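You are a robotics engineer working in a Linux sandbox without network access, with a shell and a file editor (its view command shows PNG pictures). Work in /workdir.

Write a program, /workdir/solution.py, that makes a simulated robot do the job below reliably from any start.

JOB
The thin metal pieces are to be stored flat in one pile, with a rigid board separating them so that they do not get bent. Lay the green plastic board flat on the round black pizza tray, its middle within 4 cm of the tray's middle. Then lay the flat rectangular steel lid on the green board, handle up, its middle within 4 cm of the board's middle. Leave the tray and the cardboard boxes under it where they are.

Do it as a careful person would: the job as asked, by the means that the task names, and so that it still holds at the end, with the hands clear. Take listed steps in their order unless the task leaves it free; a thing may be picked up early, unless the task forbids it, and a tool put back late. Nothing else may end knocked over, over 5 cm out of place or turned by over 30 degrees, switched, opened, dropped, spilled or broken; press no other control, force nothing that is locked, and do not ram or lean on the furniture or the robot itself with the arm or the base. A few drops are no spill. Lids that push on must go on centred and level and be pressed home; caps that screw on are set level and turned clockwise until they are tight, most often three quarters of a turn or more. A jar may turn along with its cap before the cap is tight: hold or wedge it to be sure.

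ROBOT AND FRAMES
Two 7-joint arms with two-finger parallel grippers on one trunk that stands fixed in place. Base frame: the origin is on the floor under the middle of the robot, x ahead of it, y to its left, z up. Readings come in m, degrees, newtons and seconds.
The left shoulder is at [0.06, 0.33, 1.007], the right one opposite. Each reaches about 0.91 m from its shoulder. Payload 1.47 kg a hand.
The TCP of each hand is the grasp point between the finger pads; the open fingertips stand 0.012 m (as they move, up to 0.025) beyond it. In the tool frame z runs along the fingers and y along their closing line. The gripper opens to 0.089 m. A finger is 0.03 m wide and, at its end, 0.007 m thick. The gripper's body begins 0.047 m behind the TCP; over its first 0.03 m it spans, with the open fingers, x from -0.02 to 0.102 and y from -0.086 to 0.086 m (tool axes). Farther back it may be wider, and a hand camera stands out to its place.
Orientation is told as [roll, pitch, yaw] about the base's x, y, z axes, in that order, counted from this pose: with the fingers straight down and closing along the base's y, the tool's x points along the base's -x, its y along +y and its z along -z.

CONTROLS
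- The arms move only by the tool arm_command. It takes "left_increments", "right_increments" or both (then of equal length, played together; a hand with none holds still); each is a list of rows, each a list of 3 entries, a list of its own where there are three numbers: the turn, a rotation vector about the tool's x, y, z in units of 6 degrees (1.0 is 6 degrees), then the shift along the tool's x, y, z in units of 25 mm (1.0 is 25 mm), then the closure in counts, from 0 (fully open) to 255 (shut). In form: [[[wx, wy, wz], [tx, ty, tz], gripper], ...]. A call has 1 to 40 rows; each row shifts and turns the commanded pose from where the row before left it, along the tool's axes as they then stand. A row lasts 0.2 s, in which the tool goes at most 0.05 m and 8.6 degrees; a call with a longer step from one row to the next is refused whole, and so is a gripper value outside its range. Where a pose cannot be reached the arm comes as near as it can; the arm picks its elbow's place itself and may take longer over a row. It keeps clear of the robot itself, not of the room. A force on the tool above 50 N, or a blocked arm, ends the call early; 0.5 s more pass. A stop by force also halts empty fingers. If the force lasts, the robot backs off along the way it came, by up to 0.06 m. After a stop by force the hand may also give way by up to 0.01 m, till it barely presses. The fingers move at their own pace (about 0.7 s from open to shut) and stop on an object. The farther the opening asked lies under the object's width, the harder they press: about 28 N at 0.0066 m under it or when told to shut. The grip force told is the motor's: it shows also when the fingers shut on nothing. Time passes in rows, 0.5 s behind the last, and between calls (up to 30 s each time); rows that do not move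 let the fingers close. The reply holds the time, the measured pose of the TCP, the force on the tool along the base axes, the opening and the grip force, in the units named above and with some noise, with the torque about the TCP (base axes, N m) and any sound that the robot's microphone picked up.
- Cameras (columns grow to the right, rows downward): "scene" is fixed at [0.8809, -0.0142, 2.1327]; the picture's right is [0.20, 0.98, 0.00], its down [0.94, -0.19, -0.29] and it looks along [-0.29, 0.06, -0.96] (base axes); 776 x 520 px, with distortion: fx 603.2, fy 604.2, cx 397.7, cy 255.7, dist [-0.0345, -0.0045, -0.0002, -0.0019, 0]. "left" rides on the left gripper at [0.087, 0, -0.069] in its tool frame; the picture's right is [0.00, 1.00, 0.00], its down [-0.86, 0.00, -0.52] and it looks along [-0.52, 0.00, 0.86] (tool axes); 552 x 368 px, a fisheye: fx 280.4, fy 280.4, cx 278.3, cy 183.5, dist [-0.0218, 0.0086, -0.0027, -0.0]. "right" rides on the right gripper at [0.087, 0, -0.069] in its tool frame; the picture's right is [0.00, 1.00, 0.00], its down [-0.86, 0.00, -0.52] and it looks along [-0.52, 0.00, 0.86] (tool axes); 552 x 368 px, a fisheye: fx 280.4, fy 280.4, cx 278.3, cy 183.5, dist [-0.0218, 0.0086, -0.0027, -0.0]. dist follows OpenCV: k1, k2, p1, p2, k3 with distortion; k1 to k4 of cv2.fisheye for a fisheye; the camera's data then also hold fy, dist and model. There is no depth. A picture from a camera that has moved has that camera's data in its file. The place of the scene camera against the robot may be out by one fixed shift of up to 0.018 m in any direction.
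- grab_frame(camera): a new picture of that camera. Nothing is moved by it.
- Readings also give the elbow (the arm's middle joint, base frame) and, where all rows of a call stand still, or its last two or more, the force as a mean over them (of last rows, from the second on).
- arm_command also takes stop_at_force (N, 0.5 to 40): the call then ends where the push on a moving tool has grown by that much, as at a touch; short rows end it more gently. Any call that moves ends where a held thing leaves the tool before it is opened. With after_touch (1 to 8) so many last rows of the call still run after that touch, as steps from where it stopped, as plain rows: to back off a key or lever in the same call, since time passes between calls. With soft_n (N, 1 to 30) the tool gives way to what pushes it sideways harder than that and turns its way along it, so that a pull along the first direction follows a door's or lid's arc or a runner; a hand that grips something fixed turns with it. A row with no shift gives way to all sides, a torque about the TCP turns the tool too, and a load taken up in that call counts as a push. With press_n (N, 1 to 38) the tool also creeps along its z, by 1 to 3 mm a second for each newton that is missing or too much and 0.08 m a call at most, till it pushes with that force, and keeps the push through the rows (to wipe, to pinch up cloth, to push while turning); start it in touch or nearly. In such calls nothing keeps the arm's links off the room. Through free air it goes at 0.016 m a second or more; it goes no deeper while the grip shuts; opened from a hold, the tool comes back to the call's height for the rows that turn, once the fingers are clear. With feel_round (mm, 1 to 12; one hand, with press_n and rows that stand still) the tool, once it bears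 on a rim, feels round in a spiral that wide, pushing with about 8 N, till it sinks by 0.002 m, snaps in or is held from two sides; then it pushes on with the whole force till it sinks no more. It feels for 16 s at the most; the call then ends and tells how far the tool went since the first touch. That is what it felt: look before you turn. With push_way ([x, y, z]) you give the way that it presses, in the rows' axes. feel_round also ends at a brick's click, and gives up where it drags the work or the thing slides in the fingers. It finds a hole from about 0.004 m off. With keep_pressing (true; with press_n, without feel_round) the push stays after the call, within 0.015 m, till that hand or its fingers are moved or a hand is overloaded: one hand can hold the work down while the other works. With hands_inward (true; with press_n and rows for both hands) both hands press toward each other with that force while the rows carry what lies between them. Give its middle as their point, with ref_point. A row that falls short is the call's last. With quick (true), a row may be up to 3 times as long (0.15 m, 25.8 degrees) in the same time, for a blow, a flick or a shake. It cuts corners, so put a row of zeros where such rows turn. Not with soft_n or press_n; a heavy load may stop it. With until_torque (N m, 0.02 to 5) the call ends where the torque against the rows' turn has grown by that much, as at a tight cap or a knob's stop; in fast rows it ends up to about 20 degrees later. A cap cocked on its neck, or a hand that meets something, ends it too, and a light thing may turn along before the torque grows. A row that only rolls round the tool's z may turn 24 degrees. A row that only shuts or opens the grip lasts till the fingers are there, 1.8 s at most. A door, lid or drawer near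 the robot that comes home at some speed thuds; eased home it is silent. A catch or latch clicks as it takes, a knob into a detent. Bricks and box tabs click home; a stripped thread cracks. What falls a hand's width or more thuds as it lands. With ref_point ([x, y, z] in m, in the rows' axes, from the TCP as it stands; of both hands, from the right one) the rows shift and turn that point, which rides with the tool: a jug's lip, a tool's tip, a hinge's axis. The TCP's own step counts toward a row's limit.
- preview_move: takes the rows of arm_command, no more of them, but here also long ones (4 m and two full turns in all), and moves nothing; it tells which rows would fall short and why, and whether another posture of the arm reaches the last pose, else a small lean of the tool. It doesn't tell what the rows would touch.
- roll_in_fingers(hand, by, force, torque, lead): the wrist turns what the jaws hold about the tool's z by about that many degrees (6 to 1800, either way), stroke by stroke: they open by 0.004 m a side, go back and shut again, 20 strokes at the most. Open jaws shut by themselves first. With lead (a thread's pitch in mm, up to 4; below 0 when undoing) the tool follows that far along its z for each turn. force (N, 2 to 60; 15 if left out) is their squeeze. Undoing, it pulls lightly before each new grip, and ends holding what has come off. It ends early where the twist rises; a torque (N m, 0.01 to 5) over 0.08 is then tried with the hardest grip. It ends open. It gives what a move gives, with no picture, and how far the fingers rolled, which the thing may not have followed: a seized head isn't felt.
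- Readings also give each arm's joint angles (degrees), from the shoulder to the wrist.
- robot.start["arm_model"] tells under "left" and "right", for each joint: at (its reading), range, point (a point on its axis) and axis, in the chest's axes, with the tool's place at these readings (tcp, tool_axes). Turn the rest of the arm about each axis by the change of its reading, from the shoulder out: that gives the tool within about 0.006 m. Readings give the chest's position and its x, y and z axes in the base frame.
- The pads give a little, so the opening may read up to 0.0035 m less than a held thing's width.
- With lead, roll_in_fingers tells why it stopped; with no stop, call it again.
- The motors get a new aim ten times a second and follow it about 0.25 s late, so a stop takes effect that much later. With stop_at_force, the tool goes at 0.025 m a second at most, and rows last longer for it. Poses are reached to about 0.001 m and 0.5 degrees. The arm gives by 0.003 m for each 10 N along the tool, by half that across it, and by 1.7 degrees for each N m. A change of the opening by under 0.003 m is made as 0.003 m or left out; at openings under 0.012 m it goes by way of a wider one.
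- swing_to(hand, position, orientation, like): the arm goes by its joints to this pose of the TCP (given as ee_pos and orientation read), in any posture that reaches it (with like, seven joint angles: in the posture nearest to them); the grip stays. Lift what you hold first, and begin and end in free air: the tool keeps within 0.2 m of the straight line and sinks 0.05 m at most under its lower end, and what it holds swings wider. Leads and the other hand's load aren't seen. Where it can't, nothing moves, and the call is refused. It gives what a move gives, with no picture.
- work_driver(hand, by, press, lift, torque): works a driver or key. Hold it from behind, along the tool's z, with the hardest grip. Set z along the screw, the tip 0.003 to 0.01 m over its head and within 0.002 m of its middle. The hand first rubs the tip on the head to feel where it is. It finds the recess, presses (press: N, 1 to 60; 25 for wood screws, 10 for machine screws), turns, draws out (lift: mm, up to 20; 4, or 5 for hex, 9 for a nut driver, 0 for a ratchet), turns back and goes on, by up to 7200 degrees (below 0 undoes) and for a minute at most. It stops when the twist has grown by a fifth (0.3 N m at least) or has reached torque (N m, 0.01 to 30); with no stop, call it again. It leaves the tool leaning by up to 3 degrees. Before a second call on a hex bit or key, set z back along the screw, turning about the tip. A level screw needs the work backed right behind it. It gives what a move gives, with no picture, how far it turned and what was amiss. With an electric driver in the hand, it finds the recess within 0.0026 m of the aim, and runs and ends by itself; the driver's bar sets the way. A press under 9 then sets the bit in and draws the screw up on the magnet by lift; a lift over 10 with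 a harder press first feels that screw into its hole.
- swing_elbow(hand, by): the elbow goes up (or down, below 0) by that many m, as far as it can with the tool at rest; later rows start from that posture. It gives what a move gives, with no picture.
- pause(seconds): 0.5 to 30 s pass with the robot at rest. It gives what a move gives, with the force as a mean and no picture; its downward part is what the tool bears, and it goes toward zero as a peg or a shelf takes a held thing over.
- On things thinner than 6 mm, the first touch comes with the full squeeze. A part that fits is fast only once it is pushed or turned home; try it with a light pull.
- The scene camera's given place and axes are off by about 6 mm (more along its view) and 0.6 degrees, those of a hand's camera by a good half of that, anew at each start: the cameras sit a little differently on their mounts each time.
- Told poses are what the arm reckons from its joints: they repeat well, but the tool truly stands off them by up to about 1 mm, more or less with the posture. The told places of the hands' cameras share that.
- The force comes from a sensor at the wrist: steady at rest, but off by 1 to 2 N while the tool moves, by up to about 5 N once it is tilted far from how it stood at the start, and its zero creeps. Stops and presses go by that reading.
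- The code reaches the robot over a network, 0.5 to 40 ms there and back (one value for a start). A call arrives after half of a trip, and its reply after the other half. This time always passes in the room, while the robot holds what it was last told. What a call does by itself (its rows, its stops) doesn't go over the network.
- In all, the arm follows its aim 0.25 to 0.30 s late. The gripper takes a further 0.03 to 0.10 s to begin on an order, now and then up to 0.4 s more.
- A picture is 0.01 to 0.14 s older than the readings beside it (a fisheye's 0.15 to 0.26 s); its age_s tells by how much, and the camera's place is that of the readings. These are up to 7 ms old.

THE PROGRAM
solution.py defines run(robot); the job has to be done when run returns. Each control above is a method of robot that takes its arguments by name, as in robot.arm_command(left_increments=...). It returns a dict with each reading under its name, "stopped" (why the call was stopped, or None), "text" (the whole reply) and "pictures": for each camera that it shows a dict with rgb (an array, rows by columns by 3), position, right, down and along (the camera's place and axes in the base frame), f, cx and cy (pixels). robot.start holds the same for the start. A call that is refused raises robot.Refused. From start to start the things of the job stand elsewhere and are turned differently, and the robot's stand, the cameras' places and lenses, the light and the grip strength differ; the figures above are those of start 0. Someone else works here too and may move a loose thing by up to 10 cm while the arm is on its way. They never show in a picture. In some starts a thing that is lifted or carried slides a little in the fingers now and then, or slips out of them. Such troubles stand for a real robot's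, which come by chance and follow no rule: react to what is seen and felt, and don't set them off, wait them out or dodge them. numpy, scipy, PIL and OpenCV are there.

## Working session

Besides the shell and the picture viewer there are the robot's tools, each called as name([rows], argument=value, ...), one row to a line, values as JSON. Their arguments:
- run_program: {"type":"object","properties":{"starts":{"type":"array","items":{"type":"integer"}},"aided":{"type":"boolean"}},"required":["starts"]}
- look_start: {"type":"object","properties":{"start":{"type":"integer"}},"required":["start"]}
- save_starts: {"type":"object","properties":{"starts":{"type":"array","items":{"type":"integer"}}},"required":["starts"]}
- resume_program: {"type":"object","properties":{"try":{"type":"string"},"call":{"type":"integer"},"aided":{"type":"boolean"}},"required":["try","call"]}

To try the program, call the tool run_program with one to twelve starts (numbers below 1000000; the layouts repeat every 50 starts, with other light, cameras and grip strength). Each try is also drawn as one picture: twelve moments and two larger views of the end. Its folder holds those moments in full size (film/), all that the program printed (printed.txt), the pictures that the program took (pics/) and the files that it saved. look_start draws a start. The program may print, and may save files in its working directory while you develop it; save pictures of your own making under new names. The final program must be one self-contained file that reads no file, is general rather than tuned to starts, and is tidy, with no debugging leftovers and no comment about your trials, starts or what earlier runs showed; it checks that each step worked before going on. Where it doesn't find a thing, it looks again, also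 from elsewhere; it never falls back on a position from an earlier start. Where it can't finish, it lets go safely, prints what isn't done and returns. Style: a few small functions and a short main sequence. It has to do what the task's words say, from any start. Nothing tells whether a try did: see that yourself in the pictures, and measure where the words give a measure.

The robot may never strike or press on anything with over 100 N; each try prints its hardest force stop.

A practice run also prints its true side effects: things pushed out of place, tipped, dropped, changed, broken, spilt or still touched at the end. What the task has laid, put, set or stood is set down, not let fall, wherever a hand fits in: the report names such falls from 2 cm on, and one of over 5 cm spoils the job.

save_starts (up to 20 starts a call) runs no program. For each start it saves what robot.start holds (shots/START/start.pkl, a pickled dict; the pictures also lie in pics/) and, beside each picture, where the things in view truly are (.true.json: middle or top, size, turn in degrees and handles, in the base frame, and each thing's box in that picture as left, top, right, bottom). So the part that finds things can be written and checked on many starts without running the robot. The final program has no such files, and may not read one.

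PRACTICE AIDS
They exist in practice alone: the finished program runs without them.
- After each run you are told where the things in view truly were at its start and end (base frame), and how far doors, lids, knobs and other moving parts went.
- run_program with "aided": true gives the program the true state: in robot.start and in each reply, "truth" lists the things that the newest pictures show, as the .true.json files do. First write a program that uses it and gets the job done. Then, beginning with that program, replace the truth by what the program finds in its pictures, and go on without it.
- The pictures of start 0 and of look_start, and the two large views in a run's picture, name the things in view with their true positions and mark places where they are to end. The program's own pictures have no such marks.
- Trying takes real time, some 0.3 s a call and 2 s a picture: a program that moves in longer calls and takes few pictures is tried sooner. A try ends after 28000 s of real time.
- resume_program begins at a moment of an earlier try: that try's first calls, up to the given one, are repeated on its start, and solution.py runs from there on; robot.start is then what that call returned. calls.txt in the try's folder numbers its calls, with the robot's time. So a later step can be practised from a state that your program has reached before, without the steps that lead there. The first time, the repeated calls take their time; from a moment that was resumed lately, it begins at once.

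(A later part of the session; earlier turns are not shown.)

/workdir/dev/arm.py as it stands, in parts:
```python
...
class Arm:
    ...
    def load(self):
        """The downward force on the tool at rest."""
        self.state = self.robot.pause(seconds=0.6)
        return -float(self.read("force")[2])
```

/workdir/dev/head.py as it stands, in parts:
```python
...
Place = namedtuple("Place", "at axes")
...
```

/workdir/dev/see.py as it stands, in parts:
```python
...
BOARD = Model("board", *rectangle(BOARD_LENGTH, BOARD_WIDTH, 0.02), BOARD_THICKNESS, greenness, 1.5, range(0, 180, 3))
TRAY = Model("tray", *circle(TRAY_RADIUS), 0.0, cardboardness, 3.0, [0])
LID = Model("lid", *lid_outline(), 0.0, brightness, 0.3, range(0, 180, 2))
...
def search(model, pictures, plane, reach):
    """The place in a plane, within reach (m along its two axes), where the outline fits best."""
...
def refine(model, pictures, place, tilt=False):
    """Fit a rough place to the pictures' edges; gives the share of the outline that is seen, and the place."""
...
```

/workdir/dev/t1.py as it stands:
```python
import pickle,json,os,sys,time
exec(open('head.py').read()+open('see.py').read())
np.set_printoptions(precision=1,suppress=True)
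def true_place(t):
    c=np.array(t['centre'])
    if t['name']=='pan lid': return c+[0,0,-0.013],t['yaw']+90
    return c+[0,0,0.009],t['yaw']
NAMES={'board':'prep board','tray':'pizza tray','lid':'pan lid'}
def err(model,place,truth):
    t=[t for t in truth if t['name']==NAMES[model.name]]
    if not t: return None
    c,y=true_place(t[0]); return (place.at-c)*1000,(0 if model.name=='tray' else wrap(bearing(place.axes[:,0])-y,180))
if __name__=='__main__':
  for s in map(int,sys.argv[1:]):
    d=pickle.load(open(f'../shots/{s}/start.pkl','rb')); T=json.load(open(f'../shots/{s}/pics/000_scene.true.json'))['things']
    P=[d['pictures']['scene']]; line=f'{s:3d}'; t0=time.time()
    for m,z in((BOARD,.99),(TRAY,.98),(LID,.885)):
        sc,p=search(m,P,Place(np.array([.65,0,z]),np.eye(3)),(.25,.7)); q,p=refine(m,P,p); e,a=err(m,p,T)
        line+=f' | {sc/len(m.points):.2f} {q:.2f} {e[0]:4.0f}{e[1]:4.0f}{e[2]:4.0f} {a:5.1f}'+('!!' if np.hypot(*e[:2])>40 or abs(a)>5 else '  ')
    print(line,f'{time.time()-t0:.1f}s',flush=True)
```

```bash
cd /workdir/dev; cat logw.py e5job.py; cat kin.py; cat mont.py
```

```text
import pickle
LOG=[]
_F=open('log.txt','w')
def say(*a): _F.write(' '.join(map(str,a))+'\n'); _F.flush()
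def logwrap(robot):
    class W:
        Refused=robot.Refused; start=robot.start
        def __getattr__(s,n):
            f=getattr(robot,n)
            def g(**k):
                r=f(**k)
                if n=='grab_frame':
                    c=k['camera']; LOG.append(dict(cam=c,tag=TAG[0],pic=r['pictures'][c],truth=r.get('truth')))
                    say('      see',c,TAG[0],*[f"{t['name'][-5:]} {t['centre']} {t['yaw']} tilt {t['tilt']};" for t in r.get('truth',[]) if t['name'] in('prep board','pan lid','pizza tray')])
                elif n=='preview_move': say('   preview',r['text'][:300])
                else:
                    h=k.get('hand') or ('left' if 'left_increments' in k else 'right')
                    say('  ',n[:5],r['t'],h[0],r[h+'_ee_pos'],'F',r[h+'_force'],'M',r[h+'_moment'],'gap',r[h+'_finger_gap'],'q',[round(q) for q in r[h+'_joint angles']],(r['stopped'] or '')[:110],r.get('sound',''))
                return r
            return g
    return W()
TAG=['']
def tru(robot,name,tag,cams):
    TAG[0]=tag; out=None
    for c in cams:
        r=robot.grab_frame(camera=c)
        for t in r['truth']:
            if t['name']==name: out=t
    c=np.array(out['centre'])
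    if name=='pan lid': return Place(c+[0,0,-0.013],out['yaw']+90)
    return Place(c+[0,0,0.009],out['yaw'])
def level(yaw):
    z=heading(yaw); return np.c_[np.cross(UP,z),UP,z]
def leaning(way,lean,side):
    n=heading(way); a=np.radians(lean)
    z=-n*np.sin(a)-UP*np.cos(a); x=side*np.cross(UP,n)
    return np.c_[x,np.cross(z,x),z]
def viewing(eye,target):
    a=target-eye; a=a/np.linalg.norm(a); r=np.cross(a,AHEAD); r/=np.linalg.norm(r)
    R=Rotation.from_matrix(np.c_[r,np.cross(a,r),a]@np.array([[0,1,0],[-.856,0,-.517],[-.517,0,.856]])).as_matrix()
    return eye-R@[0.087,0,-0.069],R
def job(robot):
    L,A=Arm(robot,'left'),Arm(robot,'right')
    board=tru(robot,'prep board','start',['scene']); tray=tru(robot,'pizza tray','start',['scene'])
    eye=np.array([tray.at[0]-0.1,(board.at[1]*0.8+tray.at[1]*0.2),board.at[2]+0.40])
    L.swing(*viewing(eye,np.array([eye[0]-0.02,eye[1]-0.07,board.at[2]])),[-10,-25,0,95,15,80,0])
    board=tru(robot,'prep board','view',['left'])
    def plan(board):
        yaw=np.clip(np.degrees(np.arcsin((board.at[1]-0.23)/0.37)),0,25)
        R=level(yaw); z=R[:,2]
        return board.at-0.009*UP-z*0.11/abs(np.sin(np.radians(board.yaw-yaw))),R,z
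    g,R,z=plan(board)
    A.swing(g-0.055*z+0.11*UP,R,[63,20,11,110,-115,65,45])
    board=tru(robot,'prep board','hover',['left']); g,R,z=plan(board)
    A.move(g-0.055*z,R)
    board=tru(robot,'prep board','pre',['left']); g,R,z=plan(board)
    A.move(g-0.055*z,R)
    place=g+(tray.at-board.at)*[1,1,0]-0.075*AHEAD
    A.reaches([(g,R),(g+0.018*UP,R),(place+0.018*UP,R),(place,R),(place-0.055*z,R)])
    A.move(g,R,guard=8); A.load(); tru(robot,'prep board','in',['left'])
    A.set_gap(0)
    A.move(g+0.02*UP,R,step=0.004); A.load(); tru(robot,'prep board','lifted',['left'])
    for f in (0.33,0.66,1):
        A.move(g+(place-g)*[1,f,0]+0.02*UP,R,step=0.012); A.load(); board=tru(robot,'prep board','carry',['left'])
    A.touch(place-0.012*UP,R,6); A.load(); zz=A.at[2]
    A.set_gap(0.03); tru(robot,'prep board','set',['left'])
    A.move(A.at-0.055*z,R,step=0.01)
    A.move(A.at+0.14*UP,R); A.set_gap(FULL_GAP)
    board=tru(robot,'prep board','off',['left','scene']); tray=tru(robot,'pizza tray','off',['left'])
    D=FINGERS_DOWN; p=np.array([board.at[0]-0.165,board.at[1],board.at[2]])
    A.swing(p+0.13*UP,D,[40,0,0,100,0,90,-140])
    A.move(p,D); p2=np.array([tray.at[0]-0.14,tray.at[1],p[2]]); A.move(p2,D,step=0.005)
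    A.move(p2-0.02*AHEAD,D); A.move(p2-0.02*AHEAD+0.13*UP,D)
    board=tru(robot,'prep board','pushed',['left'])
    lid=tru(robot,'pan lid','lid0',['scene'])
    def lplan(lid):
        way=180+wrap(lid.yaw+90-180-20,180)+20; phi=way-180
        side=1 if phi>-45 else -1
        return lid.at+BAR_HEIGHT*UP,leaning(way,22,side),side,bearing(lid.at-SHOULDER['right'])+90*side-phi
    g,R,side,q7=lplan(lid)
    A.swing(g+0.24*UP,R,[bearing(g-SHOULDER['right']),20,0,80,0,85,q7]); tru(robot,'pan lid','lid1',['right'])
    A.set_gap(0.05)
    lid=tru(robot,'pan lid','lid1',['scene','right']); g,R,side,q7=lplan(lid)
    A.move(g-0.15*R[:,2],R)
    lid=tru(robot,'pan lid','lid2',['scene','right']); g,R,side,q7=lplan(lid)
    A.move(g-0.07*R[:,2],R)
    lid=tru(robot,'pan lid','lid3',['right']); g,R,side,q7=lplan(lid)
    A.move(g-0.03*R[:,2],R)
    R2=leaning(180,22,side); goal=board.at+0.036*UP
    A.touch(g+0.012*R[:,2],R,3); A.move(A.at+0.002*UP,R); A.load(); tru(robot,'pan lid','lid4',['right'])
    A.set_gap(0); A.move(A.at+0.015*UP,R,step=0.004); A.load()
    ext=0.158*abs(np.sin(np.radians(lid.yaw)))+0.0885*abs(np.cos(np.radians(lid.yaw)))
    p=np.array([min(g[0],tray.at[0]-0.08),min(g[1],board.at[1]-0.17-0.025-ext),A.at[2]]); hi=goal[2]+0.03
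    A.reaches([(p,R),(np.r_[p[:2],hi],R),(np.array([p[0],goal[1],hi]),R2),(np.r_[goal[:2],hi],R2),(goal,R2),(goal-0.05*R2[:,2],R2)])
    A.move(p,R,step=0.012); A.move(np.r_[p[:2],hi],R,step=0.012); A.load(); tru(robot,'pan lid','lid5',['right'])
    A.move(np.array([p[0],goal[1],hi]),R2,step=0.012); A.move(np.r_[goal[:2],hi],R2,step=0.012); A.load(); tru(robot,'pan lid','lid6',['left','right'])
    A.touch(goal-0.015*UP,R2,4); A.load(); A.set_gap(0.03); A.move(A.at-0.06*R2[:,2],R2,step=0.01)
    A.move(A.at+[-0.12,-0.1,0.08],R2); tru(robot,'pan lid','end',['scene','right','left'])
def run(robot):
    robot=logwrap(robot)
    try: job(robot)
    except Trouble as e:
        print('TROUBLE',e); tru(robot,'pan lid','trouble',['scene','left','right'])
    finally: pickle.dump(LOG,open('log.pkl','wb'))
import pickle, numpy as np
from scipy.spatial.transform import Rotation as Rot
from scipy.optimize import least_squares
d=pickle.load(open('/workdir/shots/0/start.pkl','rb'))
M=d['arm_model']; CH=np.array(d['chest position'])
def fk(h,q,pts=False):
    m=M[h]; R=np.eye(3); t=np.zeros(3); P=[]
    for a,p,ax,qq in zip(m['at'],m['point'],m['axis'],q):
        ax=np.array(ax)/np.linalg.norm(ax); p=np.array(p)
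        P.append(R@p+t+CH)
        r=Rot.from_rotvec(ax*np.radians(qq-a)).as_matrix()
        t=t+R@(p-r@p); R=R@r
    out=(R@np.array(m['tcp'])+t+CH, R@np.array(m['tool_axes']).T)
    return out+(np.array(P),) if pts else out
def ik(h,p,R,q0,w=0.0002):
    lo,hi=np.array(M[h]['range']).T
    q0=np.clip(q0,lo+1e-3,hi-1e-3)
    def f(q):
        a,b=fk(h,q)
        return np.r_[(a-p)*10,Rot.from_matrix(b@R.T).as_rotvec(),w*np.radians(q-q0)]
    r=least_squares(f,q0,bounds=(lo,hi),x_scale=57.)
    return r.x,np.linalg.norm(f(r.x)[:6])
def side(yaw,up,pitch=0):
    z=np.array([np.cos(np.radians(yaw)),np.sin(np.radians(yaw)),0]); y=np.array([0,0,up*1.])
    R=np.c_[np.cross(y,z),y,z]
    return Rot.from_rotvec(np.cross([0,0,1],z)*np.radians(pitch)).as_matrix()@R
if __name__=='__main__':
    np.set_printoptions(precision=3,suppress=True,linewidth=150)
    for h in M: print(h,fk(h,[0]*7,True))
    rng=np.random.default_rng(0)
    for h,p,yaw in [('left',[.47,.3,.989],0),('left',[.57,.3,.989],0),('left',[.47,-.05,.989],0),('left',[.47,.45,.989],0),('right',[.47,.2,.989],0),('right',[.47,-.2,.989],0)]:
        for up in (1,-1):
            print(h,p,yaw,up)
            for k in range(6):
                q0=np.array(M[h]['at'])+rng.normal(0,50,7)*(k>0)
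                q,e=ik(h,np.array(p),side(yaw,up),q0)
                if e<1e-2: print('   ',q.round(0),fk(h,q,True)[2][3])
import sys
from PIL import Image
out,cols,sc=sys.argv[1],int(sys.argv[2]),float(sys.argv[3]); ims=[Image.open(f).convert('RGB') for f in sys.argv[4:]]
w,h=int(552*sc),int(368*sc)
M=Image.new('RGB',(w*cols,h*((len(ims)+cols-1)//cols)))
for i,im in enumerate(ims): M.paste(im.resize((w,h),Image.LANCZOS),(w*(i%cols),h*(i//cols)))
M.save(out)
```

View /workdir/start0/pics/000_scene.png

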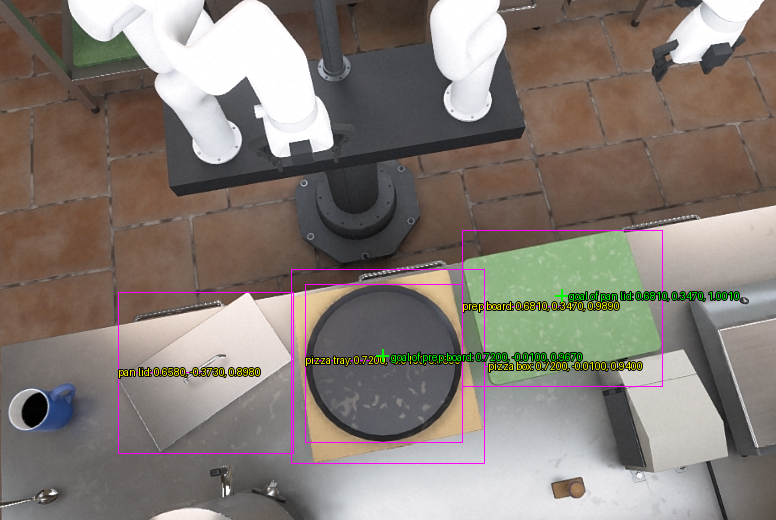

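```bash
cd /workdir; ls runs/007_start14 runs/007_start14/pics | head -80; cat runs/007_start14/log.txt | cut -c1-220
```

```text
runs/007_start14:
calls.txt
film
film.png
log.pkl
pics
printed.txt
solution.py

runs/007_start14/pics:
000_left.json
000_left.png
000_right.json
000_right.png
000_scene.json
000_scene.png
001_scene.json
001_scene.png
002_scene.json
002_scene.png
004_left.json
004_left.png
007_left.json
007_left.png
009_left.json
009_left.png
015_left.json
015_left.png
020_left.json
020_left.png
024_left.json
024_left.png
027_left.json
027_left.png
031_left.json
031_left.png
036_left.json
036_left.png
041_left.json
041_left.png
042_scene.json
042_scene.png
043_left.json
043_left.png
051_left.json
051_left.png
052_scene.json
052_scene.png
054_right.json
054_right.png
057_scene.json
057_scene.png
058_right.json
058_right.png
060_scene.json
060_scene.png
061_right.json
061_right.png
063_right.json
063_right.png
069_right.json
069_right.png
079_right.json
079_right.png
084_left.json
084_left.png
085_right.json
085_right.png
093_scene.json
093_scene.png
094_right.json
094_right.png
095_left.json
095_left.pngcat: runs/007_start14/log.txt: No such file or directory
```

```bash
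cd /workdir/dev; cat > t2.py <<'E'
from t1 import *
for s in sys.argv[1:]:
    L=pickle.load(open(f'../runs/{s}/log.pkl','rb'))
    for e in L:
        if e['cam']=='scene' and e['tag'] not in('off','end','trouble','lid1','lid2'): continue
        T=e['truth']; line=f"{s[4:]:8s}{e['cam'][:5]:6s}{e['tag']:8s}"
        for m in (BOARD,TRAY,LID):
            t=[t for t in T if t['name']==NAMES[m.name]]
            if not t: line+=' |'+' '*34; continue
            c,y=true_place(t[0])
            sc,p=search(m,[e['pic']],Place(c+[.02,-.02,0.004],np.eye(3)),(.13,.13)); q,p=refine(m,[e['pic']],p); er,a=err(m,p,T)
            line+=f' | {sc/len(m.points):.2f} {q:.2f} {er[0]:4.0f}{er[1]:4.0f}{er[2]:4.0f} {a:5.1f}'+('!!' if np.hypot(*er[:2])>25 or abs(a)>5 else '  ')+'   '
        print(line,flush=True)
E
python t2.py 007_start14 007_start17 007_start0
```

```text
start14 left  view     | 0.36 0.82   -5  -2 -13   0.0      | 0.39 0.70   -3  -2 -12   0.0      | 0.46 0.65    0 -21 -18  -0.0     
start14 left  hover    | 0.36 0.82   -5  -1 -13  -0.0      | 0.34 0.61   -3  -2 -12   0.0      | 0.47 0.64   -2 -16 -17   0.1     
start14 left  pre      | 0.36 0.81   -5  -2 -13  -0.1      | 0.38 0.67   -3  -2 -12   0.0      | 0.47 0.67   -2 -17 -17  -0.0     
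start14 left  in       | 0.36 0.80   -5  -1 -13  -0.0      | 0.37 0.68   -3  -2 -12   0.0      | 0.47 0.67   -1 -15 -16  -0.1     
start14 left  lifted   | 0.36 0.77   -6  -2 -13   0.6      | 0.34 0.51   -3  -2 -12   0.0      | 0.47 0.68   -2 -16 -16  -0.2     
start14 left  carry    | 0.34 0.75   -5   0 -11   0.4      | 0.24 0.46   -3  -2 -12   0.0      | 0.48 0.66   -3 -15 -15   0.2     
start14 left  carry    | 0.36 0.77   -4  -1 -10   1.0      | 0.17 0.29   -2  -3 -13   0.0      | 0.46 0.63   -2 -17 -17   0.2     
start14 left  carry    | 0.34 0.71   -3  -5 -11  -0.2      | 0.17 0.20  -23  20  18   0.0!!    | 0.33 0.42   -4   6  -2  -1.8     
start14 left  set      | 0.33 0.71   -1  -5 -12  -0.1      | 0.15 0.18   -3  -2 -13   0.0      | 0.36 0.47   -0 -19 -18   0.1     
start14 left  off      | 0.33 0.71   -1  -5 -13  -0.1      | 0.15 0.21   -2  -3 -14   0.0      | 0.37 0.51   -1 -15 -15  -0.4     
start14 scene off      | 0.59 0.99   11 -14  20   0.8      | 0.27 0.39    9 -16   5   0.0      | 0.65 0.85    9 -22   8   0.9     
start14 left  off      | 0.34 0.71   -1  -5 -12  -0.1      | 0.14 0.18   -2  -3 -13   0.0      | 0.36 0.50   -2 -19 -18   0.5     
start14 left  pushed   | 0.40 0.83   -2  -5 -14   0.5      | 0.20 0.15   -3  19  -0   0.0      | 0.38 0.53   -3  -5 -10  -0.2     
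start14 right lid1     | 0.29 0.42    2   8  -3  -0.1      | 0.20 0.18   -1-143   2   0.0!!    | 0.52 0.68   -1   3  -3  -0.5     
start14 scene lid1     | 0.59 0.95   10 -14  17   0.7      | 0.26 0.35    9 -14  18   0.0      | 0.57 0.77   10 -21   9   1.0     
start14 right lid1     | 0.26 0.40    2   8  -2   0.2      | 0.18 0.17   -0-143   2   0.0!!    | 0.54 0.63   -3   5  -0  -0.4     
start14 scene lid2     | 0.59 0.95   10 -14  17   0.7      | 0.26 0.35    9 -14  18   0.0      | 0.62 0.84   11 -20  10   0.9     
start14 right lid2     | 0.01 0.01   75-128   4  53.0!!    | 0.09 0.07   27-160   4   0.0!!    | 0.41 0.63   -1   6  -5  -1.4     
start14 right lid3     | 0.00 0.00    8-131   4  54.0!!    | 0.02 0.00   58-109   4   0.0!!    | 0.30 0.30  -92  65 -19  14.7!!   
start14 right lid4     | 0.00 0.00 -109-149   4 -90.0!!    | 0.00 0.00 -109-149   4   0.0!!    | 0.19 0.28    6  52   3 -15.1!!   
start14 right lid5     | 0.04 0.04   -3 -41   3  58.4!!    | 0.10 0.07  -10-147   3   0.0!!    | 0.18 0.35  -11   7  -0   4.8     
start14 left  lid6     | 0.39 0.71   -4 -11 -32  -0.1      | 0.21 0.17   -3  19  -1   0.0      | 0.51 0.67   -4   7  15   0.4     
start14 right lid6     | 0.02 0.04   65 -93  -0 -88.8!!    | 0.03 0.06 -113 103  -2   0.0!!    | 0.29 0.36   -1   7   0   2.4     
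start14 scene end      | 0.64 0.95    9 -14  14   0.7      | 0.25 0.35    9 -14  19   0.0      | 0.84 0.96    9 -12  24   1.0     
start14 right end      | 0.42 0.55    3   0  -1  -0.1      | 0.12 0.15    4  16 -26   0.0      | 0.58 0.72    1   2  -1   0.3     
start14 left  end      | 0.41 0.70   -3  -5 -13   0.5      | 0.19 0.16   -5  19  -1   0.0      | 0.59 0.77   -3  -1  -9   1.1     
start17 left  view     | 0.46 0.82   -5   2  -7  -0.5      | 0.54 0.84   -6   1 -13   0.0      | 0.37 0.63   -5   0 -11   0.1     
start17 left  hover    | 0.47 0.82   -6   3  -6  -0.3      | 0.54 0.82   -5   2 -14   0.0      | 0.38 0.66   -4   1 -13   0.1     
start17 left  pre      | 0.47 0.82   -6   2  -6  -0.3      | 0.55 0.84   -5   1 -14   0.0      | 0.39 0.66   -5   3 -11   0.6     
start17 left  in       | 0.46 0.79   -6   2  -6  -0.3      | 0.54 0.83   -5   1 -14   0.0      | 0.37 0.64   -4  -0 -14  -0.1     
start17 left  lifted   | 0.45 0.80   -7   2  -6   0.7      | 0.54 0.82   -5   2 -13   0.0      | 0.39 0.65   -4   1 -13   0.1     
start17 left  carry    | 0.43 0.77   -6   4  -6  -0.0      | 0.33 0.55   -5   1 -14   0.0      | 0.37 0.66   -5   3 -11   0.6     
start17 left  carry    | 0.43 0.83   -6   4  -7   0.2      | 0.28 0.42   -4   1 -14   0.0      | 0.35 0.63   -5   3 -11   0.5     
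start17 left  carry    | 0.38 0.73   -5  -1 -12   0.6      | 0.30 0.30  -25  25  17   0.0!!    | 0.21 0.23  151 -71  12  79.9!!   
start17 left  set      | 0.38 0.75   -4  -0 -12   0.1      | 0.26 0.33   -1  -2 -20   0.0      | 0.28 0.51   10  -9 -18  -7.4!!   
start17 left  off      | 0.39 0.75   -4  -0 -12   0.2      | 0.27 0.33  -26  36  25   0.0!!    | 0.27 0.51   11 -10 -19  -8.4!!   
start17 scene off      | 0.63 0.99    3 -10   1  -0.3      | 0.30 0.38    2 -12  -5   0.0      | 0.83 0.97    0 -17  -6  -0.2     
start17 left  off      | 0.38 0.75   -4  -0 -12   0.2      | 0.24 0.33   -1  -2 -19   0.0      | 0.28 0.49    9  -8 -17  -7.4!!   
start17 left  pushed   | 0.46 0.91   -5  -1 -14   0.3      | 0.31 0.30   -4  23  -4   0.0      | 0.29 0.54  -54-186   6  72.2!!   
start17 right lid1     | 0.00 0.00   -1-112   4 -84.0!!    | 0.04 0.02  -47 -62   0   0.0!!    | 0.45 0.67    3  -2  -8   1.0     
start17 scene lid1     | 0.64 0.95    3 -11  -0   0.1      | 0.33 0.39    4  30  56   0.0!!    | 0.80 0.96   -0 -16  -4  -0.3     
start17 right lid1     | 0.00 0.00   15-126   4 -24.0!!    | 0.04 0.02  -49 -61   0   0.0!!    | 0.44 0.67    3  -1  -7   0.9     
start17 scene lid2     | 0.64 0.94    3 -11   0   0.1      | 0.33 0.39    4  31  55   0.0!!    | 0.67 0.84   -0 -13  -1  -0.5     
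start17 right lid2     | 0.01 0.01 -109-167  -0 -54.8!!    | 0.02 0.01  -51 -57   0   0.0!!    | 0.42 0.63    5  -2  -2   0.9     
start17 right lid3     | 0.00 0.00  -83-146   4 -33.0!!    | 0.00 0.00   -9-124   4   0.0!!    | 0.35 0.56    6  -3  -2   2.4     
start17 right lid4     | 0.00 0.00 -109-149   4 -90.0!!    | 0.00 0.00 -109-149   4   0.0!!    | 0.19 0.34    0 -10  -9  -2.6     
start17 right lid5     | 0.00 0.00  -80-129   4  48.0!!    | 0.01 0.02  -91-106   3   0.0!!    | 0.19 0.33   -7  -9  -2   3.5     
start17 left  lid6     | 0.43 0.73   -5  -1 -12   0.2      | 0.30 0.28   -4  23  -5   0.0      | 0.54 0.71   -4   2 -10   0.6     
start17 right lid6     | 0.08 0.16  -41  62  -7 -89.0!!    | 0.03 0.05   -2 -12  -6   0.0      | 0.29 0.39    8 -29  -3   5.3!!   
start17 scene end      | 0.65 0.96    3 -11  -3   0.0      | 0.32 0.41    4  31  58   0.0!!    | 0.88 0.98    2 -11  -2  -0.2     
start17 right end      | 0.32 0.52    1   4  -7   1.0      | 0.13 0.07  -16 -34 -13   0.0!!    | 0.38 0.55    4   5  -6   0.5     
start17 left  end      | 0.44 0.79   -5  -1 -12   0.3      | 0.29 0.29   -4  23  -5   0.0      | 0.63 0.79   -6   1  -9   0.0     
start0  left  view     | 0.53 0.84   -2  -3  -2  -0.3      | 0.63 0.79   -1  -3  -3   0.0      | 0.48 0.69    7 -37 -17  -0.8!!   
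start0  left  hover    | 0.53 0.84   -2  -3  -2  -0.3      | 0.61 0.78   -1  -3  -4   0.0      | 0.47 0.72    7 -38 -18  -0.8!!   
start0  left  pre      | 0.53 0.84   -2  -3  -2  -0.3      | 0.60 0.78   -1  -3  -4   0.0      | 0.47 0.69    6 -36 -17  -0.4!!   
start0  left  in       | 0.52 0.81   -3  -3  -2  -0.3      | 0.63 0.80   -1  -3  -4   0.0      | 0.48 0.72    7 -34 -15  -0.9!!   
start0  left  lifted   | 0.53 0.81   -4  -2  -3   0.7      | 0.61 0.78   -1  -3  -4   0.0      | 0.47 0.70    7 -38 -19  -0.4!!   
start0  left  carry    | 0.54 0.80   -3  -2  -2   0.5      | 0.43 0.57   -1  -3  -4   0.0      | 0.47 0.71    7 -39 -19  -0.3!!   
start0  left  carry    | 0.54 0.84   -3  -2  -1   0.1      | 0.30 0.41    1  -5  -6   0.0      | 0.46 0.68    7 -39 -19  -0.2!!   
start0  left  carry    | 0.47 0.72   -1  -5  -2   0.4      | 0.23 0.30  -25  26  34   0.0!!    | 0.39 0.51    2 -23 -10   1.7     
start0  left  set      | 0.49 0.74   -0  -5  -3   0.6      | 0.22 0.30    7 -10 -15   0.0      | 0.44 0.58    5 -40 -20   2.0!!   
start0  left  off      | 0.49 0.75   -0  -5  -3   0.6      | 0.23 0.30    6  -9 -14   0.0      | 0.44 0.56    4 -31 -15   1.3!!   
start0  scene off      | 0.66 0.99   12  -0  -4  -0.9      | 0.31 0.38   12  -2 -17   0.0      | 0.71 0.93    4  -5 -13  -0.6     
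start0  left  off      | 0.49 0.75   -0  -5  -3   0.6      | 0.23 0.31    8 -11 -17   0.0      | 0.44 0.59    4 -36 -18   1.6!!   
start0  left  pushed   | 0.63 0.95   -1  -4  -2   0.4      | 0.31 0.34   -6  36  15   0.0!!    | 0.37 0.51   -0 -20  -9   2.8     
start0  right lid1     | 0.27 0.42   -1   9  -4   0.4      | 0.20 0.25   -2-124  -6   0.0!!    | 0.41 0.60   -1   4  -4  -0.5     
start0  scene lid1     | 0.64 0.97   12  -2  -6  -0.9      | 0.32 0.37   12  -2  -7   0.0      | 0.65 0.89    5  -5 -12  -0.6     
start0  right lid1     | 0.27 0.39   -1   9  -4   0.3      | 0.24 0.29    1-122  -8   0.0!!    | 0.41 0.59   -1   4  -2  -0.3     
start0  scene lid2     | 0.64 0.98   12  -2  -6  -0.9      | 0.32 0.37   12  -2  -7   0.0      | 0.63 0.91    5  -5 -13  -0.8     
start0  right lid2     | 0.05 0.05   72-135   2 -85.3!!    | 0.12 0.07  -11-134 -10   0.0!!    | 0.35 0.56   -2   9  -5  -0.7     
start0  right lid3     | 0.00 0.00   28-150   4  57.0!!    | 0.06 0.05   70-164   4   0.0!!    | 0.35 0.38  -64  99   6 -10.4!!   
start0  right lid4     | 0.00 0.00 -109-149   4 -90.0!!    | 0.00 0.00 -109-149   4   0.0!!    | 0.24 0.40   -2   9  -5   1.8     
start0  scene trouble  | 0.64 0.98   12  -2  -6  -0.9      | 0.32 0.37   12  -2  -7   0.0      | 0.63 0.91    4  -5 -18  -1.1     
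start0  left  trouble  | 0.63 0.97   -1  -4  -2   0.4      | 0.32 0.35   -6  36  15   0.0!!    | 0.39 0.53    3 -21  -8   0.8     
start0  right trouble  | 0.07 0.10  108 -96   0  86.2!!    | 0.09 0.05   -9-135   1   0.0!!    | 0.29 0.59   -1   6  -4  -0.5     
```

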